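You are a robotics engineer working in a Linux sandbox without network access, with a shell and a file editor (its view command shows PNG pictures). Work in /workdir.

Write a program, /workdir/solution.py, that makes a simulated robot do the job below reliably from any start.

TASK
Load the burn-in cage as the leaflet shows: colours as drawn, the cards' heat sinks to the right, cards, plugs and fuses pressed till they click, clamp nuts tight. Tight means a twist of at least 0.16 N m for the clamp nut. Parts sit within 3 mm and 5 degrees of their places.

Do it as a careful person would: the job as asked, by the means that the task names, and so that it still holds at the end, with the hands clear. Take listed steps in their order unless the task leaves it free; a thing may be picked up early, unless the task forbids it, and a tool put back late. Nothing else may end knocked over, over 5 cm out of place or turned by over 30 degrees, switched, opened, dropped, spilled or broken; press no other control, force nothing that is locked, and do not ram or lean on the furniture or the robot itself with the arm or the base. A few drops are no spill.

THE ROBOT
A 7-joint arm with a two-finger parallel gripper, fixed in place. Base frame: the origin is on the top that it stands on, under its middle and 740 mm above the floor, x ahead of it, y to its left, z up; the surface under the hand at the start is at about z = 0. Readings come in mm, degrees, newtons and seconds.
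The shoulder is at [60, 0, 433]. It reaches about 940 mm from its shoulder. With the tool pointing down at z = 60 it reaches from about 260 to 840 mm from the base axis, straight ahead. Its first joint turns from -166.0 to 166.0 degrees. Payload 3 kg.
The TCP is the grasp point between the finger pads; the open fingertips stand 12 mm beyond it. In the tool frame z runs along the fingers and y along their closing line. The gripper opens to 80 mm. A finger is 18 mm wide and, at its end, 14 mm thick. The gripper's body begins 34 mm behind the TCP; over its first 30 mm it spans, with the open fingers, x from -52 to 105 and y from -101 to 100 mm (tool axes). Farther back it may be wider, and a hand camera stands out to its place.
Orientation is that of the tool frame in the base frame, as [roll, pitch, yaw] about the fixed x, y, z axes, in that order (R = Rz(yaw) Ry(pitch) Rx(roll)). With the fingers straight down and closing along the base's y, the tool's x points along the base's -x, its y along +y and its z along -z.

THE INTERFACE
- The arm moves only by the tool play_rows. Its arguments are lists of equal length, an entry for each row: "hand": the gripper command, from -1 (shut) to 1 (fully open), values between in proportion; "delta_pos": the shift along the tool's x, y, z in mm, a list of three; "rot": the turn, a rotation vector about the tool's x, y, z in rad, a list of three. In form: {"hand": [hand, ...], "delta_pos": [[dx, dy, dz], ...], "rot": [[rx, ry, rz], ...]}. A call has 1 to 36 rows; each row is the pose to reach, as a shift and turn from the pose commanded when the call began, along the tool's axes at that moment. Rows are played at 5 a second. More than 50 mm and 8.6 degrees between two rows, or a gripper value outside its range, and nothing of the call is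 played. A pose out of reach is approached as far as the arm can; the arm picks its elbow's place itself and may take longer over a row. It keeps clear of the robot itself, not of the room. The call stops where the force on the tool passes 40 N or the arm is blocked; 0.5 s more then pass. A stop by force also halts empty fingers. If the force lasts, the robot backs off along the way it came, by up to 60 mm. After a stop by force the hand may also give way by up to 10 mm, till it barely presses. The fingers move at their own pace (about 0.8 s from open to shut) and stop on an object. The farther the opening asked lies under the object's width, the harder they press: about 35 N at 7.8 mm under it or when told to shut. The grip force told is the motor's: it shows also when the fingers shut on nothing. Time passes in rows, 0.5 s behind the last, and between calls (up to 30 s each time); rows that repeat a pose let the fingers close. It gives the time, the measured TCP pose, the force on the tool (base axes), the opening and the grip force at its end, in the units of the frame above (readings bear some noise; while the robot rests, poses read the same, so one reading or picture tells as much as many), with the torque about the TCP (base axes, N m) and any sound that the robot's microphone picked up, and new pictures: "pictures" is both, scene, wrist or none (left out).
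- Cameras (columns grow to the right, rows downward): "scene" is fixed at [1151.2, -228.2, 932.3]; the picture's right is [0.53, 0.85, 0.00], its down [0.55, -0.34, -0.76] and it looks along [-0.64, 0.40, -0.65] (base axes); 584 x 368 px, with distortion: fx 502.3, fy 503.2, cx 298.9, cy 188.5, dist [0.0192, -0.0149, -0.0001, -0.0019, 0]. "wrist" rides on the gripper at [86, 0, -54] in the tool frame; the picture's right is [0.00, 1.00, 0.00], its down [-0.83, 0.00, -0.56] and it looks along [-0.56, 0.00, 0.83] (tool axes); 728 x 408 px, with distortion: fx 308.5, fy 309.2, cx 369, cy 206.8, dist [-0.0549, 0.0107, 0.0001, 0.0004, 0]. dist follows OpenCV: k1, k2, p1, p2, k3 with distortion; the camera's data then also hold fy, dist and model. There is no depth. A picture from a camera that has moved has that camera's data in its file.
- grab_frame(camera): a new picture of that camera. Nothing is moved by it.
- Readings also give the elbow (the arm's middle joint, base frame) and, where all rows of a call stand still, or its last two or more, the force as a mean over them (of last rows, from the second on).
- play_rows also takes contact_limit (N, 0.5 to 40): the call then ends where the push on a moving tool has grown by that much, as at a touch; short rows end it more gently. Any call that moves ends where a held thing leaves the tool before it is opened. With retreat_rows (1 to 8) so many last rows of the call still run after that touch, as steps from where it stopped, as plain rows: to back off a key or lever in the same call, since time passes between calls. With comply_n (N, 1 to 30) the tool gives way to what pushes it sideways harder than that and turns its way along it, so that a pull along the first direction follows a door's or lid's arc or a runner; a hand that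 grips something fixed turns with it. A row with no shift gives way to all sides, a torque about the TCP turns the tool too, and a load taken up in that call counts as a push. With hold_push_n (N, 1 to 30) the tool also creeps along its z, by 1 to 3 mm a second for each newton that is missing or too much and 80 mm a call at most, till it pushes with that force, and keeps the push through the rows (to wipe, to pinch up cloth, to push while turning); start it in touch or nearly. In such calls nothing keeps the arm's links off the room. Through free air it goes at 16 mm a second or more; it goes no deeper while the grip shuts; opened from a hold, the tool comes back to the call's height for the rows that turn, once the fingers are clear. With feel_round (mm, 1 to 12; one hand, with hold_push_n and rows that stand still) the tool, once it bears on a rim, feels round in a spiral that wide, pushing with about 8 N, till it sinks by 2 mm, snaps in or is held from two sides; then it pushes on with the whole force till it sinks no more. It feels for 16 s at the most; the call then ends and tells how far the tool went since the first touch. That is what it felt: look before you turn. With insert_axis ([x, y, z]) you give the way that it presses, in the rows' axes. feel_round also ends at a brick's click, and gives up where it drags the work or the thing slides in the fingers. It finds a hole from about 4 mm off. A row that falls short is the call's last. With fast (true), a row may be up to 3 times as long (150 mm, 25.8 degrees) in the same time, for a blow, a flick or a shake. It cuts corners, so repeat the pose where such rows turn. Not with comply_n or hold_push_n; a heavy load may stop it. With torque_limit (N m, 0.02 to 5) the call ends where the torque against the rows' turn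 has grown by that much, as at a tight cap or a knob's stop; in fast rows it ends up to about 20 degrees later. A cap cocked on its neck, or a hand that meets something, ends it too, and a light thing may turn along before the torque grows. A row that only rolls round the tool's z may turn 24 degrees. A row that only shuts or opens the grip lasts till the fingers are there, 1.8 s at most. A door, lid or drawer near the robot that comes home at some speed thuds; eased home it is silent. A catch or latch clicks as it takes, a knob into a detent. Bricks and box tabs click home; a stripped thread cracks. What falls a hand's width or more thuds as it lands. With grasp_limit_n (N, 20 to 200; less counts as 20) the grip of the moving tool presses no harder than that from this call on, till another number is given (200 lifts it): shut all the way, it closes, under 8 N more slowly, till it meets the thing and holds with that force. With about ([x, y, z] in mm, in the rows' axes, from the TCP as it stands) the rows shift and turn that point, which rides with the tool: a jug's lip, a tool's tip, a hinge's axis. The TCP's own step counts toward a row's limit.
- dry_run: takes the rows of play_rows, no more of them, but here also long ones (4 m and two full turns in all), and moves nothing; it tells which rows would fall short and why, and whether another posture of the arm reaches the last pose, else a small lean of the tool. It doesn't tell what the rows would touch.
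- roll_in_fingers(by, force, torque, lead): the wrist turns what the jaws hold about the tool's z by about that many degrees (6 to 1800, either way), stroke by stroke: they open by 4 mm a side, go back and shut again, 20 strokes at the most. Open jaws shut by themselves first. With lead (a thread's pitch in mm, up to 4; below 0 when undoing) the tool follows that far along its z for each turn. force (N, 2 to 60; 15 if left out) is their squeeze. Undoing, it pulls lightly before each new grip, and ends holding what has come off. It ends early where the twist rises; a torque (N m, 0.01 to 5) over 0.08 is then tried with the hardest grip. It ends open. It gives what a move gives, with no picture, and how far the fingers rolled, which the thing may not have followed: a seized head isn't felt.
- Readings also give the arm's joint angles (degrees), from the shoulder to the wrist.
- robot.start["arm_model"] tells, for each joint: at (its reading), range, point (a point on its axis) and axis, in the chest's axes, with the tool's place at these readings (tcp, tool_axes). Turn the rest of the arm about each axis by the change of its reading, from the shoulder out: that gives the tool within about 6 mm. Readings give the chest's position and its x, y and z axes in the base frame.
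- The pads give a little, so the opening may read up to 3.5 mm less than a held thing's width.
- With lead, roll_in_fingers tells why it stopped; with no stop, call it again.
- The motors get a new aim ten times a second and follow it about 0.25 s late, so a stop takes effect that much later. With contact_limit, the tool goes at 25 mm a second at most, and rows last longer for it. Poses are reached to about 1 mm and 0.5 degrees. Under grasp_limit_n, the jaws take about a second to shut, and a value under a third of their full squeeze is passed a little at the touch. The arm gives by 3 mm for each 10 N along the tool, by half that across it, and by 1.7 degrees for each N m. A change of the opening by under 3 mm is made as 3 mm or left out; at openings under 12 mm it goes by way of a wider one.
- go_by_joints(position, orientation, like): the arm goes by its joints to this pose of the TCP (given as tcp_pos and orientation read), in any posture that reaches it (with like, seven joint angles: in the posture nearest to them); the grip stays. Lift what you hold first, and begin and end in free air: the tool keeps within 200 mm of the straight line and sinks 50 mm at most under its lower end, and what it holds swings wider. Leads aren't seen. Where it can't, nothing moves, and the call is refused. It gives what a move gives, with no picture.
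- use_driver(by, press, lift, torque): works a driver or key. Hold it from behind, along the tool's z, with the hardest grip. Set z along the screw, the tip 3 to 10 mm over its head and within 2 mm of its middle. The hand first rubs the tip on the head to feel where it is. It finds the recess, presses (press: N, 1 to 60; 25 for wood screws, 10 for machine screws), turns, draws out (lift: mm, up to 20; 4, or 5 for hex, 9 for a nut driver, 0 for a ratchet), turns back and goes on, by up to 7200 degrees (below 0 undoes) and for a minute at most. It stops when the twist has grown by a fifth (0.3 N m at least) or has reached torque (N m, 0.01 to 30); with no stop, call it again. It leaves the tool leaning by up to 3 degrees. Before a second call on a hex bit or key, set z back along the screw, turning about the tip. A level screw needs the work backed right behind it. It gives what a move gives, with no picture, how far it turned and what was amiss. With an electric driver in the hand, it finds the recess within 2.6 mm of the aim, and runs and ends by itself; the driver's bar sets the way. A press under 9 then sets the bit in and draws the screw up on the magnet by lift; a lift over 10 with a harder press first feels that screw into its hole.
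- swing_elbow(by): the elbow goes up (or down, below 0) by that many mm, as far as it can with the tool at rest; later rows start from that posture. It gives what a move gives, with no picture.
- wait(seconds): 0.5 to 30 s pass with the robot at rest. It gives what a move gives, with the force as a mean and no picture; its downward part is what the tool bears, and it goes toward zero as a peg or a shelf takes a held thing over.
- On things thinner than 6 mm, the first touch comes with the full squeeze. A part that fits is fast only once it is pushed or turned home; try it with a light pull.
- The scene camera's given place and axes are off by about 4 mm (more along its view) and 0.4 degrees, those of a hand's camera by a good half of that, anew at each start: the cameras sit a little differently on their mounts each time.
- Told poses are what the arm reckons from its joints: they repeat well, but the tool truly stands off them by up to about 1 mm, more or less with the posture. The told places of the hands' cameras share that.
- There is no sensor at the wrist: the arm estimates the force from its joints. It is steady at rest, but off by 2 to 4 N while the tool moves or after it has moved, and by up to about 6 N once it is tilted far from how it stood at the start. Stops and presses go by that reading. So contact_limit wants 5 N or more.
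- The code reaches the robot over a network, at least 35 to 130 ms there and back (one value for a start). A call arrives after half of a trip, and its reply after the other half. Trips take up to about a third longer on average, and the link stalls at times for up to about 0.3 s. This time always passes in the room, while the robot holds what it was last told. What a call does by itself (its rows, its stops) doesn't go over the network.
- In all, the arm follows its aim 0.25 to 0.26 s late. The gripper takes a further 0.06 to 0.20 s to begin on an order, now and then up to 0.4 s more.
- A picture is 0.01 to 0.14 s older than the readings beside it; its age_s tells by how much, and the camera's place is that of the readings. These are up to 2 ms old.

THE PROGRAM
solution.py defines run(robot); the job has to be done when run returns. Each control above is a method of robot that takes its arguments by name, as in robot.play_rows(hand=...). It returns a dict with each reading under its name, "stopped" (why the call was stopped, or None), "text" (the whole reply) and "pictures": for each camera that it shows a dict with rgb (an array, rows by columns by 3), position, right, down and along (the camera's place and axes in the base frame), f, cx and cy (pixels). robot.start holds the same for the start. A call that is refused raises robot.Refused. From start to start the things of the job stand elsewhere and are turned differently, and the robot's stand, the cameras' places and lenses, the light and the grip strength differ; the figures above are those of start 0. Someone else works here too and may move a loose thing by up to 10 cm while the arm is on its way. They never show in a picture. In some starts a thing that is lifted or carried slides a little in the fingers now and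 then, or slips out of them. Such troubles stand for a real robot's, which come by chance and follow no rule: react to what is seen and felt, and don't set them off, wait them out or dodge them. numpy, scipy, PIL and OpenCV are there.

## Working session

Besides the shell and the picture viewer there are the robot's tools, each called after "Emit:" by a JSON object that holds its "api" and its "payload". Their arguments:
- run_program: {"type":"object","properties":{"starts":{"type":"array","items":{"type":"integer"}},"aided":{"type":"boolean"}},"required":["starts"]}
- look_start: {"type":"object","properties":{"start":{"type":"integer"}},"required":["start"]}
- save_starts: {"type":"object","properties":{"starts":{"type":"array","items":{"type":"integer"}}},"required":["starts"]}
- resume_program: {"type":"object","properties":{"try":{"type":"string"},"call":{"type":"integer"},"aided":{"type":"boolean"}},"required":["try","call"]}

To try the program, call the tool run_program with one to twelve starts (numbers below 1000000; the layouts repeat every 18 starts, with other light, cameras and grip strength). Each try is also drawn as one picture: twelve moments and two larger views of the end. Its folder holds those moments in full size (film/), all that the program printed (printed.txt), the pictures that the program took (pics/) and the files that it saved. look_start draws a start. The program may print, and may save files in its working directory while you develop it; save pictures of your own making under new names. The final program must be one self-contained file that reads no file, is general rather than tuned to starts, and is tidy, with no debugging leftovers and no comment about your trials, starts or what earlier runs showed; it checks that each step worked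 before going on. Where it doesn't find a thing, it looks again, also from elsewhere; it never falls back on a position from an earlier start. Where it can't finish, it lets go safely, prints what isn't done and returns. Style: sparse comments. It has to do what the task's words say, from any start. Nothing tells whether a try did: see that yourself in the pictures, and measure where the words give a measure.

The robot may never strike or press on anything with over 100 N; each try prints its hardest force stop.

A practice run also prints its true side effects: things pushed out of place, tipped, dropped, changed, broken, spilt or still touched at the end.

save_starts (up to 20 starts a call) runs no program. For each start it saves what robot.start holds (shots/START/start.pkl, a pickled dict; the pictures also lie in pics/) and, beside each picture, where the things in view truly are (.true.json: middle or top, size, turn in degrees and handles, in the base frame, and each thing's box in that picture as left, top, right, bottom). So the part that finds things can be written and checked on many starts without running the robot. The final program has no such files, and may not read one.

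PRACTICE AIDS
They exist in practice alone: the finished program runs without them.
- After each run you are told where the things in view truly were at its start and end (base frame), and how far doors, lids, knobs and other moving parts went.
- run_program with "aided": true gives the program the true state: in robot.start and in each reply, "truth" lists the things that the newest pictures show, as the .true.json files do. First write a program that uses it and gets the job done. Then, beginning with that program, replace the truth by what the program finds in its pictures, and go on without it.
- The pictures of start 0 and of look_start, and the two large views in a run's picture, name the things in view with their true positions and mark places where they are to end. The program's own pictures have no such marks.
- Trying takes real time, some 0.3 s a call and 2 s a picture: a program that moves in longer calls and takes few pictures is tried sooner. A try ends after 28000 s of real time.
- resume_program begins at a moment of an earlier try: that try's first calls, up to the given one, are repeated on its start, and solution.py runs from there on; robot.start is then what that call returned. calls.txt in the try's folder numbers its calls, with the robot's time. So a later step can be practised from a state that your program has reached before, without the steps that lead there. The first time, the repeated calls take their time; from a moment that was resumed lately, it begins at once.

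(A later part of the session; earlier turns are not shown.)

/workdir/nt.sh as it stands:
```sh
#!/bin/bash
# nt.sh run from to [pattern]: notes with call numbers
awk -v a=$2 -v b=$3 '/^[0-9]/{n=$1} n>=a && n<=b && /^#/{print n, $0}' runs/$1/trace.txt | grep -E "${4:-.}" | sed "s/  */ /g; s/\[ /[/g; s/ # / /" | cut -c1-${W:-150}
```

```bash
cd /workdir && cat src/i_job.py
```

```text
# ---------------------------------------------------------------- the job

NUT_TORQUE, NUT_PITCH = 0.28, 0.8
MOST_MOVES, MOST_MISHAPS = 24, 7
# Tries at setting a part in: a swing that it may have made in the fingers, and the radius to feel round in.
SEARCHES = {"card": [(0, 0), (2.5, 0), (-2.5, 0), (0, 2), (0, 3), (0, 4)], "other": [(0, 0), (0, 2), (0, 3), (0, 4), (0, 5)]}
WINDOW = (-520, 520, -320, 240)
ROUND = [(-340, -10), (-210, -10), (-290, 130), (-120, 150), (60, 215), (200, 150), (350, 130), (400, -70), (270, -110), (170, -60)]
WIDER_ROUND = [(-440, 60), (-330, 40), (-400, -170), (-240, -170), (-70, -190), (-50, 0), (50, 60), (100, -190), (180, 0), (300, 30),
               (320, -210), (460, -130), (460, 100), (280, 190)]


class Job:
    def __init__(self, robot):
        self.arm = Arm(robot)
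        self.todo, self.cage = None, np.eye(4)
        self.gripped, self.way_back, self.lodged = None, None, None
        self.mishaps, self.failed_depth = 0, 0.0

    @property
    def kind(self):
        return self.todo[0][0]

    @property
    def seat(self):
        return self.cage @ self.todo[0][1]

    # -- looking round

    def sweep(self, places, **options):
        views = (self.arm.look_at(np.array([x, y, 15.0]), 250, **options) for x, y in places)
        return [view for view in views if view]

    def views_of(self, point, sides=(90, 270)):
        views = (self.arm.look_at(point, 230, side + np.array(both_ways(25, 50))) for side in sides)
        return [view for view in views if view]

    def prepare(self):
        arm = self.arm
        views = locate_kit(arm) + self.sweep(ROUND, square=3)
        calibrate(arm, views)
        self.todo = seats(*self.read_leaflet(views))
        self.take_stock(views)
        stored = [part for part in arm.parts if part.upright]
        arm.fixtures["holders"] = np.array([B for part in stored for B in holder_boxes(part)]).reshape(-1, 4, 4)
        del arm.fixtures["unknown"]

    def read_leaflet(self, views):
        arm, sheet = self.arm, find_leaflet(views)
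        for x in (100, -50, 250, -200):
            if sheet is None:
                views = views + self.sweep([(x, 230)], yaws=(60, 90, 120, 240, 270, 300))
                sheet = find_leaflet(views)
        if sheet is None:
            raise Trouble("the leaflet was not found")
        arm.fixtures["leaflet"] = leaflet_boxes(sheet)
        readings = [found for found in (read_colours(view, sheet) for view in views) if found]
        for distance, leans in ((230, (-15, 0)), (260, (0, 15)), (210, (-30, -15)), (300, (15, 0, -15))):
            view = arm.look_at(apply(sheet, DRAWING_AT), distance, range(30, 151, 15), leans, square=1)
            found = view and read_colours(view, sheet)
            if found in readings:
                return found
            readings += [found] if found else []
        if not readings:
            raise Trouble("the leaflet could not be read")
        return max(readings, key=readings.count)

    def loose(self, kind):
        return [part for part in self.arm.parts if part.kind is kind and not part.seated]

    def missing(self):
        wanted = collections.Counter(kind for kind, _ in self.todo)
        return [kind for kind in wanted for _ in range(wanted[kind] - len(self.loose(kind)))]

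    def take_stock(self, views=None):
        """Finds all loose parts anew, and looks from more places if one of them does not show."""
        arm, views = self.arm, views or self.sweep(ROUND, square=3)
        arm.parts = [part for part in arm.parts if part.seated] + [self.lodged] * bool(self.lodged)
        for places in ([], WIDER_ROUND):
            if self.missing():
                views = views + self.sweep(places, leans=(-15, -30, 0))
                found = find_parts(self.missing(), views, WINDOW, arm.parts, arm.fixtures["leaflet"])
                arm.parts += found
                for kind in self.missing():
                    arm.parts += self.find_fallen_card(kind, views) if kind.name == "card" else []
                for part in found:
                    if part.kind.marks:
                        orient(part, views, arm.parts)
        arm.fixtures["clutter"] = find_clutter(views, arm.parts)
        note("stock", len(arm.parts), *[f"{p.kind.label[0] + p.kind.name[0]}{p.pose[:3, 3].round().astype(int).tolist()}{p.score:.2f}".replace(' ', '') for p in arm.parts if not p.seated])

    def find_fallen_card(self, kind, views):
        arm, found = self.arm, []
        for handle in Clues(kind, views, arm.parts, arm.fixtures).handles(WINDOW, 3):
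            found.append(fit_fallen_card(kind, handle, views + self.views_of(handle, (90, 210, 330)), arm.parts, arm.fixtures))
            note("fallen", kind.label, handle, found[-1].pose[:3, 3], found[-1].pose[2, :3], round(found[-1].score, 2))
            if found[-1].score > 0.58:
                break
        return [part for part in sorted(found, key=lambda part: -part.score)[:1] if part.score > 0.48]

    def sight(self, part, views):
        """Refits a part that lies under the camera and tells how far its pose changed."""
        blockers = blockers_near(self.arm.parts, part.pose, part)
        pose, share = fit_resting(part.kind, part.pose, views + part.views * part.askew, blockers)
        if part.askew:
            share = fit_part(part.kind, pose, views, (0.3,) * 6, (2,), blockers)[1]
        if share < 0.7:
            farther = fit_resting(part.kind, part.pose, views, blockers, (20, 14, 10, 6, 4, 3, 2))
            if farther[1] > share + 0.2:
                (pose, share), part.views = farther, []
        if share < 0.75 and len(views) > 1 and part.kind.span(X) < 50 and part.kind.name != "card":
            pose, share = max((pose, share), fit_askew(part.kind, pose, views, blockers), key=lambda found: found[1])
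        if part.kind is GUIDE:
            pose = right_way_round(GUIDE, pose, views + part.views, blockers)
        change = gap(pose, part.pose)
        note("sight", part.kind.label, pose[:3, 3], np.array(change), round(share, 2))
        if share < 0.42:
            raise Trouble(f"the {part.kind.label} is not where it was")
        part.pose = pose
        return change

    def sits(self, seat, heights, views):
        """The pose in which these views show a part of the kind that is due at one of these heights in its place, or None."""
        kind, blockers = self.kind, [p.blocker for p in self.arm.parts if p.seated]
        fits = [fit_part(kind, up(height, seat), views, (1, 1, 1, 1.5, 1.5, 1.5), (5, 3, 2, 2), blockers) for height in heights]
        pose, share = max(fits, key=lambda found: found[1])
        aside, height = norm((pose - seat)[:2, 3]), (pose - seat)[2, 3]
        note("sits", kind.label, (pose - seat)[:3, 3], rotation_of(inverse(seat) @ pose), round(share, 2))
        if share > 0.6 and aside < 2.8 and min(heights) - 2.5 < height < max(heights) + 2.5 and gap(pose, seat)[1] < 5:
            return pose
        return None

    # -- picking up

    def pick(self, part, take):
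        """Takes a part; gives up without a touch, for a new plan, if it lies otherwise than was planned for."""
        arm, offset = self.arm, inverse(part.pose) @ take.tool
        above = max(part.top + 30 - take.tool[2, 3], 60)
        arm.travel(backed(arm.headroom(take.tool, take.joints, (above + 10, above)), take.tool), take.joints)
        arm.width = max(take.opening, 50)
        views = [arm.look()]
        distance, angle = self.sight(part, views)
        if distance > 2.5 or angle > 6 and part.kind is not NUT:
            return False
        arm.width = take.opening
        views.append(arm.look(backed(50 if part.askew else 26, part.pose @ offset)))
        self.sight(part, views)
        tool = part.pose @ offset
        arm.failures.append(tool)
        if not arm.line(tool, 5, contact_limit=7):
            if arm.pose[2, 3] > tool[2, 3] + 1.6:
                raise Trouble(f"the fingers met something at the {part.kind.label}")
            arm.line(tool)
        if not max(take.grip.settled.width - 3.6, 0.3) < arm.grip(0) < take.grip.width + 1.5:
            arm.grip(take.opening)
            raise Trouble(f"the {part.kind.label} was not gripped well")
        miss = inverse(arm.pose) @ tool
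        arm.held, arm.held_width, part.views = part, min(arm.reading["opening"], take.grip.settled.width), []
        arm.hold = self.gripped = take.grip.settled.pose @ inverse(nudge(np.r_[miss[0, 3], 0, miss[2, 3], 0, rotation_of(miss)[1], 0]))
        back = Stance(take.grip, tool @ inverse(take.grip.pose), take.joints, take.opening, 0.0)
        self.way_back = None if part.askew or take.grip.settled.width != take.grip.width else Move(0, None, back, back.pose)
        if part.askew and not arm.line(backed(30, arm.aim), 5, 0, contact_limit=18) and not arm.line(up(30, arm.aim), 5, 0, contact_limit=18):
            self.let_go(take.opening, self.held_pose())
            raise Trouble(f"the {part.kind.label} is stuck")
        self.rise(part.kind.clear + 40, part.kind.clear + 20)
        arm.failures.pop()
        return True

    def rise(self, height, least=None):
        """Goes straight up, slowly at first; as little as least will do where the arm is cramped."""
        arm = self.arm
        height = arm.headroom(arm.aim, arm.joints, np.linspace(least or height, height, 3))
        heights = [h for h in (3, 8, 15, 25, 40, 60, 80, 100, 125) if h < height] + [height]
        if not arm.play([(up if arm.held else backed)(h, arm.aim) for h in heights]):
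            raise Trouble("the hand was stopped on its way up")

    def check_hold(self, view):
        arm = self.arm
        hold, share = fit_held(arm.held.kind, arm.hold, view)
        if np.any(np.array(gap(arm.hold, self.gripped)) > (1.5, 3)):
            hold, share = max(fit_held(arm.held.kind, self.gripped, view), (hold, share - 0.02), key=lambda found: found[1])
        note("hold", arm.held.kind.label, (inverse(hold) @ arm.hold @ (0, 0, 8, 1))[[0, 2]] - (0, 8), round(rotation_of(inverse(hold) @ arm.hold)[1], 1), round(share, 2))
        if share > 0.45:
            arm.hold = hold

    # -- setting down

    def held_pose(self):
        return self.arm.pose @ inverse(self.arm.hold)

    def let_go(self, opening, pose):
        arm = self.arm
        arm.grip(opening)
        arm.held.pose, arm.held = pose, None

    def set_down(self, move, leeway=4.0):
        """Lowers the held part till it touches; a card that is let go on its edge then tips over."""
        arm, put = self.arm, move.put
        tipping = arm.held.kind.name == "card" and move is not self.way_back
        clear = 12 + arm.held.kind.clear * (move is self.way_back)
        height = arm.headroom(put.pose @ arm.hold, put.joints, (clear + 35, clear + 20))
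        arm.travel(up(height, put.pose) @ arm.hold, put.joints)
        self.check_hold(arm.look())
        arm.line(up(clear, put.pose) @ arm.hold, 15, 0)
        for _ in range(2):
            arm.line(up(-2.5 - 8 * tipping, put.pose) @ arm.hold, 2, contact_limit=5)
            landed = self.held_pose()
            note("set down", landed[:3, 3] - put.pose[:3, 3])
            if landed[2, 3] < put.pose[2, 3] + leeway + 8 * tipping:
                part = arm.held
                self.let_go(80 if tipping else put.opening, shift(*(landed - put.pose)[:2, 3]) @ move.rest)
                above = max(part.top + 25 - arm.aim[2, 3], 30)
                return self.rise(above + (30 if tipping else 15), above)
        self.rise(clear + 20)
        raise Trouble("something lies where a part was to be set down")

    def true_seat(self, views):
        """The due seat as these views of the board show it; all seats follow a cage that has been pushed."""
        arm, seated = self.arm, [part for part in self.arm.parts if part.seated]
        views = [view.without([apply(self.held_pose(), arm.held.kind.shape.corners)] if arm.held else []) for view in views]
        blockers = [part.blocker for part in seated]
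        origin, _, share = fit_board(views, (1, 1, 0.4, 0.02, 0.02, 0.3), (4, 3, 2, 2), blockers, self.cage)
        if share < 0.8:
            far, _, far_share = fit_board(views, (6, 6, 0.4, 0.02, 0.02, 3), (16, 12, 9, 6, 4, 3, 2, 2), blockers, self.cage)
            origin, share = (far, far_share) if far_share > max(share + 0.1, 0.6) else (origin, share)
        note("board", (origin @ self.todo[0][1] - self.seat)[:3, 3], rotation_of(origin)[2].round(2), round(share, 2))
        if share > 0.7 and np.any(np.array(gap(origin, self.cage)) > (2.0, 0.8)):
            cage = shift(*origin[:2, 3]) @ turn(Z, heading(origin[:, 0]))
            for part in seated:
                part.pose = cage @ inverse(self.cage) @ part.pose
            self.cage, arm.fixtures["cage"] = cage, carry(cage, CAGE_BOXES)
            note("cage moved", cage[:2, 3], heading(cage[:, 0]))
        return origin @ self.todo[0][1] if share > 0.4 else self.seat

    def find_gap(self, touch):
        """Touches a fuse down at places along its axis till it sinks between the end stops, and tells whether it did."""
        clicks, heights = self.arm.clicks, []
        for aside in (0, -0.7, 0.7, 0, -1.4, 1.4, -0.35, 0.35, -2.1, 2.1):
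            on_stop = np.median(heights) if heights else FUSE.proud + (0 if self.mishaps else 1.3)
            heights.append(touch(aside=aside))
            note("peck", aside, round(heights[-1], 1), self.held_pose()[0, 3].round(1), self.arm.clicks - clicks)
            if self.arm.clicks > clicks or heights[-1] < min(on_stop - 0.8, FUSE.proud + 1.5):
                return True
        return False

    def set_in(self, put):
        """Lowers the held part into its place, drives it home where the grip allows, lets go and rises."""
        arm, part, kind, target = self.arm, self.arm.held, self.arm.held.kind, self.seat
        release = put.pose[2, 3] - target[2, 3]
        turned = inverse(up(release, target)) @ put.pose
        lowest, entered = (release, release + 2) if release > kind.proud + 1 else (kind.proud - 4, kind.entered)

        def tool(height, swing=0.0):
            return up(height, target) @ turned @ arm.hold @ slide(np.r_[0, 0, 0, swing * Y])

        def height():
            return self.held_pose()[2, 3] - target[2, 3]

        def touch(swing=0.0, aside=0.0):
            arm.line(shift(x=aside) @ tool(kind.clear + 4, swing), 5)
            arm.line(shift(x=aside) @ tool(lowest, swing), 2, contact_limit=7)
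            return height()

        arm.travel(tool(arm.headroom(tool(0), put.joints, kind.clear + np.array([55, 40, 20]))), put.joints)
        arm.failures.append(put.tool)
        view, clicks = arm.look(), arm.clicks
        self.check_hold(view)
        target = self.true_seat([view])
        for swing, radius in SEARCHES.get(kind.name, SEARCHES["other"]):
            view = arm.look(tool(kind.clear + 12), 15)
            self.check_hold(view)
            target = self.true_seat([view])
            distance, angle = gap(arm.hold, put.grip.pose)
            if distance > 3 or angle > 4:
                if not stance(arm, Grip(arm.hold, put.grip.width - 1.5, 0, True), up(release, self.seat) @ turned, arm.obstacles()):
                    raise Trouble(f"the {kind.label} has slid too far in the fingers")
            if kind is FUSE and self.find_gap(touch):
                break
            touch(swing)
            note("set in", kind.label, (self.held_pose() - target)[:3, 3])
            if radius and entered < height() < kind.clear + 2:
                arm.play([arm.aim] * 3, hold_push_n=8, feel_round=radius, insert_axis=(-arm.aim[2, :3]).tolist())
                note("felt", (self.held_pose() - target)[:3, 3])
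            if height() < entered + 0.12 * radius:
                break
        else:
            raise Trouble(f"the {kind.label} did not go in")
        arm.failures.pop()
        if kind.clicks and release < 1 and arm.clicks == clicks:
            arm.line(up(-11 - height(), arm.aim), 1.5, 0, contact_limit=25)
            note("pushed", height(), arm.clicks - clicks)
        part.home = arm.clicks > clicks and height() < 2 if kind.clicks else kind is not NUT
        if kind is NUT:
            arm.held, part.pose = None, up(1, self.seat)
            return self.tighten(part)
        self.let_go(put.opening, up(height(), self.seat) @ turned)
        self.rise(28)

    def press(self, part, seat):
        """Presses a part that has been set in with the shut fingers till it clicks."""
        arm, clicks, depth = self.arm, self.arm.clicks, np.inf
        top = (part.kind.boxes[:, 2, 3] + part.kind.boxes[:, 3, 2]).max()
        clear = max(part.kind.proud, (part.pose - seat)[2, 3]) + 10
        for spot in np.outer((0, -6, 6), X if part.kind is FUSE else Y):
            obstacles, options = arm.obstacles(without=part), []
            for yaw, lean in itertools.product(range(0, 360, 15), both_ways(8, 16)):
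                grip = Grip(hand_down(spot + (top + 12 + abs(lean) / 8) * Z, yaw, lean), 0, abs(lean) / 3, True)
                options.append(stance(arm, grip, seat, obstacles, gap(seat @ grip.pose, arm.aim)[1] / 20))
            way = cheapest(options)
            if not way:
                continue
            note("press way", describe(way))
            arm.grip(0)
            if np.any(np.array(gap(up(clear, way.tool), arm.aim)) > (50, 10)):
                arm.travel(up(clear + 25, way.tool), way.joints)
            arm.line(up(clear, way.tool), 10)
            for force in (10, 22, 35):
                arm.line(up(-15, way.tool), 1.5, 0, contact_limit=force)
                depth = arm.pose[2, 3] - way.tool[2, 3]
                note("press", force, round(depth, 1), arm.clicks - clicks)
                if depth < (1.5 if arm.clicks > clicks else -3) or depth > part.kind.proud + 4 and force > 20:
                    break
            self.rise(35)
            if arm.clicks > clicks or not -3 < depth < part.kind.proud + 4:
                break
        if not (-5 < depth < 2.5 if arm.clicks > clicks else -3 < depth < 1):
            self.failed_depth = 0.0 if arm.clicks > clicks else depth
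            raise Trouble(f"the {part.kind.label} did not click home")
        part.home = True

    def retighten(self, part):
        """Goes on with a nut that sits on its stud but is not tight yet."""
        arm = self.arm
        way = taking(arm, NUT, NUT.grips[0], part.pose, arm.obstacles(without=part))
        if not way:
            raise Trouble("a nut on its stud is out of reach")
        arm.travel(up(50, way.tool), way.joints)
        arm.width = way.opening
        if not arm.line(way.tool, 5, contact_limit=7):
            raise Trouble("the fingers met something at a nut")
        self.tighten(part)
        if not part.home:
            raise Trouble("a nut did not come tight")

    def tighten(self, part):
        """Rolls down the nut that is between the fingers, lets go and rises."""
        arm = self.arm
        for _ in range(4):
            why = arm.call("roll_in_fingers", by=1800, force=20, torque=NUT_TORQUE, lead=NUT_PITCH)
            note("rolled", arm.reading["fingers rolled"], arm.pose[2, 3].round(1), arm.reading["stopped"])
            part.home = "torque asked for" in arm.reading["text"]
            if part.home or why and "no room" in why:
                break
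        arm.aim = arm.pose
        arm.grip(35)
        arm.line(arm.aim @ turn(Z, -np.sign(arm.joints[6]) * 12))
        self.rise(35)

    # -- the steps

    def plan(self):
        """The next move for one of the like steps that are due, which becomes the first; fallen parts go first."""
        for step in [step for step in self.todo if step[0].name == self.kind.name]:
            kind, seat = step[0], self.cage @ step[1]
            parts = self.loose(kind)
            fallen = [p for p in parts if inside(p.pose[:3, 3], BOARD_EDGE) > -15 or kind.name == "card" and not p.upright]
            for choice, skewed in itertools.product((fallen, [p for p in parts if p not in fallen]), (False, True)):
                part, move = choose_move(self.arm, choice, seat, skewed)
                if move:
                    note("move", kind.label, round(move.cost), describe(move.take), describe(move.put))
                    self.todo.sort(key=lambda other: other is not step)
                    return part, move
        return None, None

    def shove(self):
        """Pushes a part that is due but cannot be gripped to another place."""
        arm, kind = self.arm, self.kind
        stroke = cheapest(way_to_shove(arm, part) for part in self.loose(kind))
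        if not stroke:
            raise Trouble(f"no {kind.label} was found within reach")
        note("shove", describe(stroke.take), describe(stroke.put))
        arm.failures.append(stroke.take.tool)
        arm.grip(0)
        arm.travel(backed(60, stroke.take.tool), stroke.take.joints)
        if arm.line(stroke.take.tool, 5, contact_limit=6):
            arm.line(stroke.put.tool, 4, contact_limit=9)

    def advance(self):
        """Makes one move toward a step's end and tells whether the step is done."""
        arm, part, self.lodged = self.arm, self.lodged, None
        if not part:
            part, move = self.plan()
            if not move:
                for part in self.loose(self.kind):
                    self.sight(part, self.views_of(part.pose[:3, 3], (90, 210, 330)))
                part, move = self.plan()
            if not move:
                self.shove()
                raise Trouble(f"no {self.kind.label} lay where it could be gripped")
            if not self.pick(part, move.take):
                return False
            if move.rest is not None:
                self.set_down(move)
                if part.kind.name == "card":
                    self.take_stock()
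                return False
            self.set_in(move.put)
        kind, seat = self.kind, self.seat
        if kind.clicks and not part.home:
            self.press(part, seat)
        if kind is NUT and not part.home:
            self.retighten(part)
        part.pose = seat
        view = arm.look(up(arm.headroom(arm.aim, arm.joints, (45, 30, 15)), arm.aim))
        if self.sits(seat, [0], [view]) is None:
            views = self.views_of(seat[:3, 3])
            if self.sits(self.true_seat(views), [0], views) is None:
                raise Trouble(f"the {kind.label} does not sit right")
        part.pose, part.seated = self.seat, True
        return True

    def put_away(self):
        """Sets the held part down in a free place or, if it is kept in a holder, where it was taken."""
        arm, back = self.arm, [self.way_back] * bool(self.way_back)
        moves = Planner(arm, arm.held, None).ways_to_lay_down(Grip(arm.hold, arm.held_width, 0, False))
        moves = back + moves if arm.held.kind.name in ("card", "guide", "bar") else moves[:2] + back
        for move, leeway in zip(itertools.cycle(moves), (4, 8, 15, 25, 45)):
            with contextlib.suppress(Trouble):
                return self.set_down(move, leeway)
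            if not arm.held or arm.slipped:
                break
        raise Trouble("a part could not be set down")

    def free_hand(self):
        """Rises with open fingers, after setting down what they still hold."""
        arm = self.arm
        arm.aim = arm.pose
        if arm.slipped:
            self.let_go(arm.held_width + 8, arm.held.pose)
        least = arm.held.kind.clear + 20 if arm.held and arm.pose[2, 3] < 160 else 20
        self.rise(np.clip(190 - arm.aim[2, 3], least, 90), least)
        if arm.held:
            self.put_away()
            self.rise(40, 10)
        arm.grip(80)

    def recover(self):
        """Finds out anew where the parts are; the one at work may be in its place already, or jammed there."""
        self.free_hand()
        kind, views = self.kind, self.views_of(self.seat[:3, 3])
        pose = self.sits(self.true_seat(views), {0, kind.proud, *kind.releases}, views)
        depth, self.failed_depth = self.failed_depth, 0.0
        self.lodged = None if pose is None or depth < -3 else Part(kind, up((pose - self.seat)[2, 3], self.seat), views=views)
        self.take_stock()
        if self.lodged and 1 < depth < np.inf:
            self.lodged.pose, self.lodged = pose, None

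    def do_step(self):
        self.mishaps, troubled = 0, False
        for _ in range(MOST_MOVES):
            try:
                if troubled:
                    self.recover()
                troubled = False
                checkpoint(self)
                if self.advance():
                    return
            except Trouble as trouble:
                note("TROUBLE", trouble)
                self.mishaps, troubled = self.mishaps + 1, True
                if self.mishaps > MOST_MISHAPS:
                    raise
        raise Trouble(f"the {self.kind.label} could not be brought to its place")

    def work(self):
        for attempts_left in (2, 1, 0) if self.todo is None else ():
            try:
                self.prepare()
                break
            except Trouble:
                if not attempts_left:
                    raise
                self.free_hand()
        while self.todo:
            self.do_step()
            del self.todo[0]


def run(robot):
    job = Job(robot)
    restore(job)
    try:
        job.work()
        print("The cage is loaded.")
    except Trouble as trouble:
        undone = ", ".join(kind.label for kind, _ in job.todo) if job.todo else "all steps"
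        print(f"Stopped because {trouble}. Not done: {undone}.")
    for _ in range(2):
        with contextlib.suppress(Trouble):
            return job.free_hand()
```

```bash
cd /workdir && W=170 ./nt.sh 025_start240 123 190 | head -70; echo ======; W=170 ./nt.sh 025_start248 93 320 | head -70
```

```text
123 TROUBLE the bar slipped out of the fingers
132 board [-0.08 0.13 -0.28] 0.02 0.95
132 sits bar [0.49 0.04 -0.32] [-0. -1.43 0.06] 0.13
184 stock 18 bb[-266,158,20]0.42 gg[-258,96,33]0.71 bc[-354,18,50]0.69 yc[-210,18,50]0.67 rc[-174,18,50]0.66 rc[-246,18,50]0.62 bc[-282,18,50]0.61 yc[-318,19,50]0.56 yp[1
184 CHECKPOINT 184 step 18
184 move bar 40 [-216, 160, 29] yaw-180 lean0/-12 w21+10 c9.7 [260, -170, 13] yaw-180 lean-0/-0 w18+10 c8.2
190 sight bar [-266.44 158.1 20. ] [0.5 0.11] 0.41
190 TROUBLE the bar is not where it was
======
93 TROUBLE the bar slipped out of the fingers
103 board [-0.19 0.06 -0.17] -0.03 0.97
103 sits bar [0.29 -0.75 0.2 ] [0.12 -0.47 0.51] 0.15
158 stock 18 bb[-268,157,20]0.44 gg[-258,96,33]0.73 bc[-355,18,50]0.72 yc[-210,18,50]0.70 rc[-174,18,50]0.67 rc[-246,18,50]0.63 bc[-282,18,50]0.62 yc[-318,18,50]0.60 rp[2
158 CHECKPOINT 158 step 18
170 sight bar [-267.28 149.71 20.01] [7.41 0.12] 0.57
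170 shove [-220, 122, 28] yaw105 lean0/0 w0+0 c5.3 [-277, 155, 28] yaw105 lean0/0 w0+0 c4.3
174 TROUBLE no bar lay where it could be gripped
182 board [-0.12 0.26 -0.07] -0.04 0.97
182 sits bar [0.68 -0.88 -1.13] [0.18 -1.1 -0.89] 0.16
237 stock 18 bb[-266,156,20]0.45 gg[-258,96,33]0.73 bc[-354,18,50]0.73 rc[-174,18,50]0.67 yc[-210,18,50]0.66 rc[-246,18,50]0.66 yc[-319,18,50]0.61 bc[-282,18,50]0.61 rp[2
237 CHECKPOINT 237 step 18
248 sight bar [-266.63 149.16 20.04] [7.33 0.03] 0.45
248 shove [-219, 122, 28] yaw105 lean0/0 w0+0 c16.3 [-276, 155, 28] yaw105 lean0/0 w0+0 c3.9
252 TROUBLE no bar lay where it could be gripped
260 board [0.13 0.16 -0.26] -0.05 0.97
260 sits bar [0.58 -0.37 -0.19] [0.06 -0.93 0.61] 0.16
315 stock 18 gg[-258,96,33]0.75 gg[-257,163,30]0.63 bc[-355,18,50]0.74 yc[-210,18,50]0.67 rc[-174,18,50]0.67 bc[-282,18,50]0.64 rc[-246,18,50]0.64 yc[-319,18,50]0.59 rp[2
315 CHECKPOINT 315 step 18
315 TROUBLE no bar was found within reach
```

```bash
cd /workdir && cat d16.py; cat d30.py; ls runs | tail -12; ls runs/025_start248 runs/025_start248/film
```

```text
from d6 import *
run=sys.argv[1]; ns=list(map(int,sys.argv[2:]))
b=st(run)[1]; ns=[n for n in ns if n in b] if ns else sorted(b)
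log=logof(run); ims=[]
for n in ns:
    r=fat(log[b[n][0]][2])
    for k,p in r['pictures'].items():
        im=(255*(p['rgb'][...,::-1]/255.)**.8).astype(np.uint8); im=cv2.resize(im,(640,359)); cv2.putText(im,str(n),(5,20),0,.7,(255,255,255),2); ims.append(im)
tile(ims,min(len(ims),2 if len(ims)<=4 else 3))
from d6 import *
import dev
dev.note=lambda *a:print('#',*a)
run='024_start253'
b=st(run)[1]
for lo,hi,look in ((477,497,(498,505)),(519,539,(540,547)),(561,581,(582,589))):
    ns=[n for n in sorted(b) if lo<=n<=hi]
    vs=view_at(run,ns); arm=arm_at(run,hi); arm.failures=[]
    known=[p for p in arm.parts if p.kind is not BAR]
    found=find_parts([BAR],vs,WINDOW,known,arm.fixtures['leaflet'])
    p=found[0]; print(p.pose[:3,3],p.pose[2,:3],heading(p.pose[:,0]),p.score,p.askew)
    arm.parts=known+found; arm.fixtures['clutter']=find_clutter(vs,arm.parts)
    j=Job.__new__(Job); j.arm=arm
    j.sight(p,view_at(run,[n for n in sorted(b) if look[0]<=n<=look[1]])); print(p.pose[2,:3])
    print(choose_move(arm,[p],shift(0,37,119)),choose_move(arm,[p],shift(0,37,119),True))
    m=way_to_shove(arm,p); print(m.cost,m.take.tool[:3,3],m.put.tool[:3,3],m.take.tool[:3,1],m.take.tool[2,2])
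024_start248
024_start252
024_start253
024_start254
025_start240
025_start242
025_start243
025_start245
025_start248
025_start252
025_start253
025_start254
runs/025_start248:
calls.txt
film
film.png
log.stream
pics
printed.txt
solution.py
states.pkl
trace.txt

runs/025_start248/film:
00_0s.png
01_36s.png
02_57s.png
03_130s.png
04_163s.png
05_255s.png
06_337s.png
07_501s.png
08_640s.png
09_943s.png
10_1103s.png
11_1236s.png
```

```bash
cd /workdir && python3 -c "
import cv2,numpy as np
a=cv2.imread('runs/025_start248/film/11_1236s.png'); import glob
b=cv2.imread(sorted(glob.glob('runs/025_start240/film/*'))[-1]); print(a.shape,b.shape)
cv2.imwrite('v/a.png',np.vstack([a,b]))"; cat src/d_kit.py
```

```text
(400, 640, 3) (400, 640, 3)


# ---------------------------------------------------------------- the kit

SLOTS = 32.0 * (np.arange(6) - 2.5)
MAT, BOARD_EDGE = (-390.0, 390.0, -110.0, 190.0), (-123.0, 123.0, -93.0, 93.0)
MAT_Z, BOARD_Z, SOCKET_Z, PIN_Z, STUD_Z = 8.0, 32.4, 41.3, 53.0, 131.0
CARD_Y, PLUG_Y, FUSE_Y, GUIDE_YS = 37.0, -40.0, -75.0, (-5.0, 79.0)
FUSE_XS, POST_XS = (-45.0, 45.0), (-108.0, 108.0)

BOARD = Shape().add(rectangle(0, 0, 123, 93), MAT_Z, 31).add(rectangle(0, 0, 120, 90), 30, BOARD_Z, "green")
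for _x in SLOTS:
    BOARD.add(rectangle(_x, PLUG_Y, 10.4, 14.4), BOARD_Z, SOCKET_Z, "dark", "dark")
    BOARD.add(rectangle(_x, CARD_Y, 4.5, 26.9), BOARD_Z, SOCKET_Z, "dark", "dark")
for _x in POST_XS:
    BOARD.add(circle(_x, CARD_Y, 6.5, 6), BOARD_Z, STUD_Z)

GROUND_BOXES = np.array([box((-1500, -1500, -100), (1500, 1500, 0)), box((MAT[0], MAT[2], -1), (MAT[1], MAT[3], MAT_Z))])
CAGE_BOXES = np.array(
    [box((-124, -94, 0), (124, 94, BOARD_Z)), box((-91, -55, 0), (91, -25, SOCKET_Z)), box((-85, 10, 0), (85, 64, SOCKET_Z))]
    + [box((x + 11.5 * s, FUSE_Y - 8, 0), (x + 22 * s, FUSE_Y + 8, SOCKET_Z)) for x in FUSE_XS for s in (1, -1)]
    + [box((x - 7, CARD_Y - 7, 0), (x + 7, CARD_Y + 7, 114)) for x in POST_XS]
    + [box((x - 3, CARD_Y - 3, 0), (x + 3, CARD_Y + 3, STUD_Z)) for x in POST_XS]
    + [box((x - 3, y - 3, 0), (x + 3, y + 3, PIN_Z)) for x in (-104, 104) for y in GUIDE_YS])

# The robot's plate and the pole on it, and its foot and column, in the base frame.
STAND_BOXES = np.array([box((-208, -128, 60), (153, 223, 101)), box((-198, 120, 100), (-110, 210, 125)),
                        box((-186, 133, 100), (-122, 197, 1100)), box((-125, -125, 0), (125, 125, 60))])
TRUNK_BOXES = np.array([box((-100, -100, 100), (135, 100, 240)), box((-10, -75, 240), (130, 75, 490))])


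def inside(points, window):
    """How far points lie inside a window (x0, x1, y0, y1)."""
    x, y = points[..., 0], points[..., 1]
    return np.minimum(np.minimum(x - window[0], window[1] - x), np.minimum(y - window[2], window[3] - y))


def ground(points, blur=0.1):
    return MAT_Z * ramp(inside(points, MAT), -blur, blur) + (BOARD_Z - MAT_Z) * ramp(inside(points, BOARD_EDGE), -blur, blur)


def leaflet_boxes(sheet, half_width=215.0, front=3.0):
    """The leaflet on its stand; the sheet's frame has x along its foot and y up its face."""
    return np.array([box((-half_width, 0, -150), (half_width, 302, front), sheet)])


def holder_boxes(part):
    """The pins that a guide is kept on, or the posts and the rail that hold a card in the rack."""
    holders = {"guide": [((x - 3, -3, -25), (x + 3, 3, -4)) for x in (-104, 104)],
               "card": [((-6, 36 * s, -42), (6, 47 * s, -4)) for s in (1, -1)] + [((-4, -36, -42), (4, 36, -28))]}
    return [box(low, high, part.pose) for low, high in holders.get(part.kind.name, [])]


def rest(height, axis=X, angle=0):
    """A part's pose over the point of the ground under its middle."""
    return shift(z=height) @ turn(axis, angle)


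class Grip:
    """A way to hold a part: the tool's pose in the part's frame and the width between the pads.

    final: fit to set the part in. settled: what the grip becomes if the closing pads turn the part.
    """

    def __init__(self, pose, width, cost, final):
        self.pose, self.width, self.cost, self.final, self.settled = pose, width, cost, final, self


def pinch(tips, closing, along, width, cost, final):
    """The two grips with the fingertips at a point; they differ in the side that the camera is on."""
    poses = [shift(*tips - 12 * along) for _ in range(2)]
    for pose, side in zip(poses, (1, -1)):
        pose[:3, :3] = np.c_[np.cross(side * closing, along), side * closing, along]
    return [Grip(pose, width, cost, final) for pose in poses]


def grips(point, closing, width, down, leans, depth, cost=0.0, final=True):
    """Grips whose pads cover a point, with the fingertips that much deeper along down."""
    both = [pinch(np.add(point, down * depth), closing, apply(turn(closing, lean), down), width, cost, final) for lean in leans]
    return [pair[side] for side in (0, 1) for pair in both]


def both_ways(*angles):
    return [0] + [sign * angle for angle in angles for sign in (1, -1)]


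class Kind:
    """A sort of part, told in its own frame, which has the kit's axes when the part is seated.

    rests: how it is kept. lays: how it may be set down to be gripped anew. holds: the places
    (point, closing line, width, depth) by which it is taken when it lies askew. same: turns
    that change nothing. flips: turns that only the marks (tint, least value, points) tell. clear: its height
    over the seat when it is just clear of the cage. proud: that height when it is set in but not
    yet pressed or screwed home. releases: the heights at which it may be let go.
    """

    def __init__(self, name, shape, boxes, rests, grips, holds, lays=None, same=(), flips=(), marks=None,
                 clear=0.0, proud=0.0, releases=(0,), colour=None):
        self.name, self.shape, self.colour, self.label = name, shape, colour, f"{colour} {name}" if colour else name
        self.boxes = np.array([box(*corners) for corners in boxes])
        self.rests, self.lays, self.grips, self.holds = rests, lays or rests, grips, holds
        self.same, self.flips, self.marks = [np.eye(4), *same], [np.eye(4), *flips], marks
        self.clear, self.proud, self.releases = clear, proud, releases
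        self.clicks = name in ("card", "plug", "fuse")
        self.entered = proud + min(2.0 if self.clicks else 4.5, (clear - proud) / 3)

    def span(self, direction):
        return float(np.ptp(self.shape.corners @ direction))


class Part:
    def __init__(self, kind, pose, score=1.0, views=()):
        self.kind, self.pose, self.score, self.views = kind, pose, score, list(views)
        self.home = self.seated = False

    @property
    def askew(self):
        return levelled(self.kind, self.pose) is None

    @property
    def upright(self):
        return self.pose[2, 2] > 0.99 and not self.askew

    @property
    def top(self):
        return self.blocker[1][:, 2].max()

    @property
    def blocker(self):
        return self.kind.shape, apply(self.pose, self.kind.shape.corners)

    @property
    def boxes(self):
        return carry(self.pose, self.kind.boxes)


def guide_kind():
    shape = Shape().add(rectangle(0, 0, 112, 6), -25, 25, ("any", "light"), ("any", "white"))
    for x in (-104, 104):
        shape.add(circle(x, 0, 3), 24, 25, "hole", solid=False)
    for x in SLOTS:
        shape.add(rectangle(x, 3.6, 3.5, 2.4), 24, 25, "hole", solid=False)
    ways = grips((0, 0, 19), Y, 12, -Z, both_ways(10, 20), 8) + grips((0, 0, 20), Y, 12, -Z, both_ways(10, 20), 4.5, 1)
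    ways += grips((0, 0, 19), Y, 12, -Z, (30, -30), 7, 4)
    for side in (Y, -Y):
        ways += grips((0, 0, 0), Z, 50, side, (30, -30, 36, -36), 0.5, 4, False)
    body = (-112, -6, -25), (112, 6, 25)
    ways = [grip for grip in ways if clearance(carry(grip.pose, HAND_BOXES), box(*body)[None]) > 7]
    holds = [((x, 0, 19), Y, 12, 6) for x in both_ways(25, 50)] + [((x, y, 0), Z, 50, 1.5) for x in both_ways(40) for y in both_ways(3.5)]
    marks = [(x + dx, y, 25.2) for x in SLOTS for dx in (-2, 2) for y in (2.5, 4.5)]
    marks += [(x + dx, 6.2, z) for x in SLOTS for dx, z in ((0, -10), (0, 10), (-2.2, 24), (2.2, 24))]
    flat, on_end = [rest(6, X, angle) for angle in (90, -90)], [rest(112, Y, angle) for angle in (90, -90)]
    return Kind("guide", shape, [body], [rest(25), flat[0]], ways, holds, [rest(25), *flat, *on_end],
                flips=[turn(axis, 180) for axis in (X, Y, Z)], marks=("light", 0.15, marks), clear=21)


def card_kind(colour):
    shape = Shape().add(rectangle(0, 0, 6, 20), 24, 40, colour, colour, rounding=1.5)
    shape.add(rectangle(0, 0, 0.8, 40), -32, 30, None, "any").add(rectangle(0, 0, 0.8, 24), -40, -32)
    shape.add(rectangle(4.4, -8, 3.6, 12), -18, 10, "metal", "metal", "metal", solid=False)
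    boxes = [((-6, -20, 24), (6, 20, 40)), ((-1, -40, -32), (1, 40, 30)), ((-1, -24, -40), (1, 24, -32)), ((0, -22, -22), (9, 28, 12))]
    ways = grips((0, 0, 33), X, 12, -Z, both_ways(12), 6) + grips((0, 0, 36), Y, 40, -Z, both_ways(12, 22, 32, 42), 4.5, 3)
    ways += grips((0, 0, 36), Y, 40, -Z, (47, -47, 52, -52), 4, 3)
    for y in (0, -9, 9):
        ways += grips((0, y, 35), X, 12, -Z, both_ways(12, 22), 4, 0.5 + abs(y) / 9)
    holds = [((0, y, 33), X, 12, 4) for y in (0, -14, 14)] + [((0, 0, z), Y, 40, depth) for z in (35, 40) for depth in (2, 4)]
    holds += [((0, y, z), X, 1.6, 5) for y in (-35, 36) for z in (-25, -8, 8, 25)] + [((0, y, -34), X, 1.6, 5) for y in (-20, 0, 20)]
    holds += [((x, y, 32), Z, 16, 1.2) for x in (-3.5, 3.5) for y in (0, -11, 11)]
    marks = "metal", 6, [(x, y, 10.2) for y in np.linspace(-19, 0, 8) for x in (5.5, 7.5)]
    return Kind("card", shape, boxes, [rest(42)], ways, holds, [rest(4, Y, -85.4), rest(9.5, Y, 94)],
                flips=[turn(Z, 180)], marks=marks, clear=40, proud=5.5, releases=(0, 12, 22), colour=colour)


def plug_kind(colour):
    shape = Shape().add(rectangle(0, 0, 8, 12), 5, 15, colour, colour, rounding=0.3)
    shape.add(rectangle(0, 0, 8, 12), -15, 5, None, "white", "white", rounding=0.3)
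    ways = grips((0, 0, 11), X, 16, -Z, [0, 8, 14, 20, 26], 3.5) + grips((0, 0, 9), Y, 24, -Z, both_ways(18), 5, 0, False)
    ways += grips((2, 0, 0), Y, 24, -X, both_ways(20), 5, 0, False) + grips((2, 0, 0), Z, 30, -X, both_ways(20), 5, 0, False)
    ways += grips((6, 0, 0), Y, 24, -X, [0], 4, 2, False) + grips((6, 0, 0), Z, 30, -X, [0], 4, 2, False)
    ways += grips((3, 0, 8), Y, 24, -X, [-27, -33, -40, -46, -52], 4.5, 0, False)
    ways += grips((0, 6, 8), X, 16, -Y, [0, 20, 33, 45, 52], 5, 0, False) + grips((0, 6, 0), Z, 30, -Y, [0], 5, 0, False)
    ways += grips((0, 0, -9), Y, 24, Z, [0, 30, 42, 52], 5, 0, False)
    holds = [((0, 0, z), axis, width, 3) for z in (0, -10, 10) for axis, width in ((X, 16), (Y, 24))] + [((0, 0, 0), Z, 30, 3)]
    return Kind("plug", shape, [((-8, -12, -15), (8, 12, 15))], [rest(15), rest(8, Y, 90), rest(12, X, 90)], ways, holds,
                same=[turn(Z, 180)], clear=7, proud=1.5, colour=colour)


def fuse_kind():
    shape = Shape().add(circle(0, 0, 4.9), -12, 12, None, "cream", pose=turn(Y, 90))
    for end in (turn(Y, 90), turn(Y, -90)):
        shape.add(circle(0, 0, 5.15), 12, 18.4, "any", "any", pose=end).add(circle(0, 0, 4.1), 18, 19, "hole", solid=False, pose=end)
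    ways = grips((0, 0, 0), X, 38, -Z, [0], 1.5) + grips((0, 0, 0), Y, 10, -Z, [0], 2.6, 1)
    for x in (0, -8, 8, -14, 14):
        ways += grips((x, 0, 0), Y, 10, -Z, [0], 3.2, abs(x) / 8, False)[:1]
    same = [turn(X, roll) @ turn(Z, yaw) for roll in both_ways(12, 18, 23) for yaw in (0, 180)]
    holds = [((x, 0, 0), Y, 10, 2.5) for x in both_ways(3, 6, 10, 14)] + [((0, y, 0), X, 38, 1.5) for y in both_ways(3, 6)]
    return Kind("fuse", shape, [((-19, -5.1, -5.1), (19, 5.1, 5.1))], [rest(5.15)], ways, holds,
                same=same[1:], clear=6.4, proud=3.4, releases=(3.4,))


def bar_kind():
    shape = Shape().add(rectangle(0, 0, 120, 9), -4, 4, *[(None, "steel")] * 3, rounding=0.6)
    for x in POST_XS:
        shape.add(circle(x, 0, 3.5), 3, 4, "hole", solid=False)
    ways = []
    for x in (0, -25, 25, -50, 50):
        ways += grips((x, 0, 0.5), Y, 18, -Z, both_ways(8) if x else [0], 3.3, abs(x) / 12)
    holds = [((x, 0, 0), Y, 18, 2.5) for x in both_ways(25, 50)]
    rests = [rest(12), rest(4), rest(9, X, 90)]
    return Kind("bar", shape, [((-120, -9, -4), (120, 9, 4))], rests, ways, holds, [rest(4)], [turn(Z, 180)], clear=16)


def nut_kind():
    shape = Shape().add(circle(0, 0, 12), -3, 7, "dark", "dark", "dark").add(circle(0, 0, 2.9), 6, 7, "hole", solid=False)
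    shape.add(circle(0, 0, 6.5), -7, -3, None, "yellow", "yellow")
    flat = apply(turn(Z, 15), X)
    ways = grips((0, 0, 3), flat, 23.2, -Z, [0], 4.5)[:1] + grips((0, 0, 3), flat, 23.2, -Z, [15, 30], 4, 0, False)
    for lean, depth in ((45, 2), (90, 4), (147, -0.5), (180, 3)):
        along = apply(turn(flat, lean), -Z)
        ways += pinch(2 * Z + depth * along, flat, along, 23.2, 0, False)
    rests = [rest(7), rest(11.6, X, 90) @ turn(Z, -15)]
    holds = [((0, 0, z), apply(turn(Z, angle), flat), 23.2, depth) for angle in range(0, 180, 30) for z, depth in ((2, 4), (4.5, 2))]
    boxes = [((-8.5, -8.5, -3), (8.5, 8.5, 7), turn(Z, angle)) for angle in (15, 45, 75)] + [((-6, -6, -7), (6, 6, -3))]
    marks = "yellow", 20, [(x, y, -7.2) for x, y in circle(0, 0, 4.7)]
    return Kind("nut", shape, boxes, rests, ways, holds, rests + [rest(7, X, 180)],
                same=[turn(Z, a) for a in range(30, 360, 30)], flips=[shift(z=4) @ turn(X, 180)], marks=marks, clear=8, proud=4.6)


GUIDE, FUSE, BAR, NUT = guide_kind(), fuse_kind(), bar_kind(), nut_kind()
CARDS, PLUGS = {c: card_kind(c) for c in COLOURS}, {c: plug_kind(c) for c in COLOURS}


def seats(card_colours, plug_colours):
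    """The leaflet's steps in their order: a kind of part and its place."""
    steps = [(GUIDE, shift(0, y, 57.4) @ turn(Z, yaw)) for y, yaw in zip(GUIDE_YS, (0, 180))]
    steps += [(CARDS[c], shift(x, CARD_Y, 74)) for c, x in zip(card_colours, SLOTS)]
    steps += [(PLUGS[c], shift(x, PLUG_Y, 50.4)) for c, x in zip(plug_colours, SLOTS)]
    steps += [(FUSE, shift(x, FUSE_Y, 41)) for x in FUSE_XS]
    return steps + [(BAR, shift(0, CARD_Y, 119))] + [(NUT, shift(x, CARD_Y, 130)) for x in POST_XS]
```

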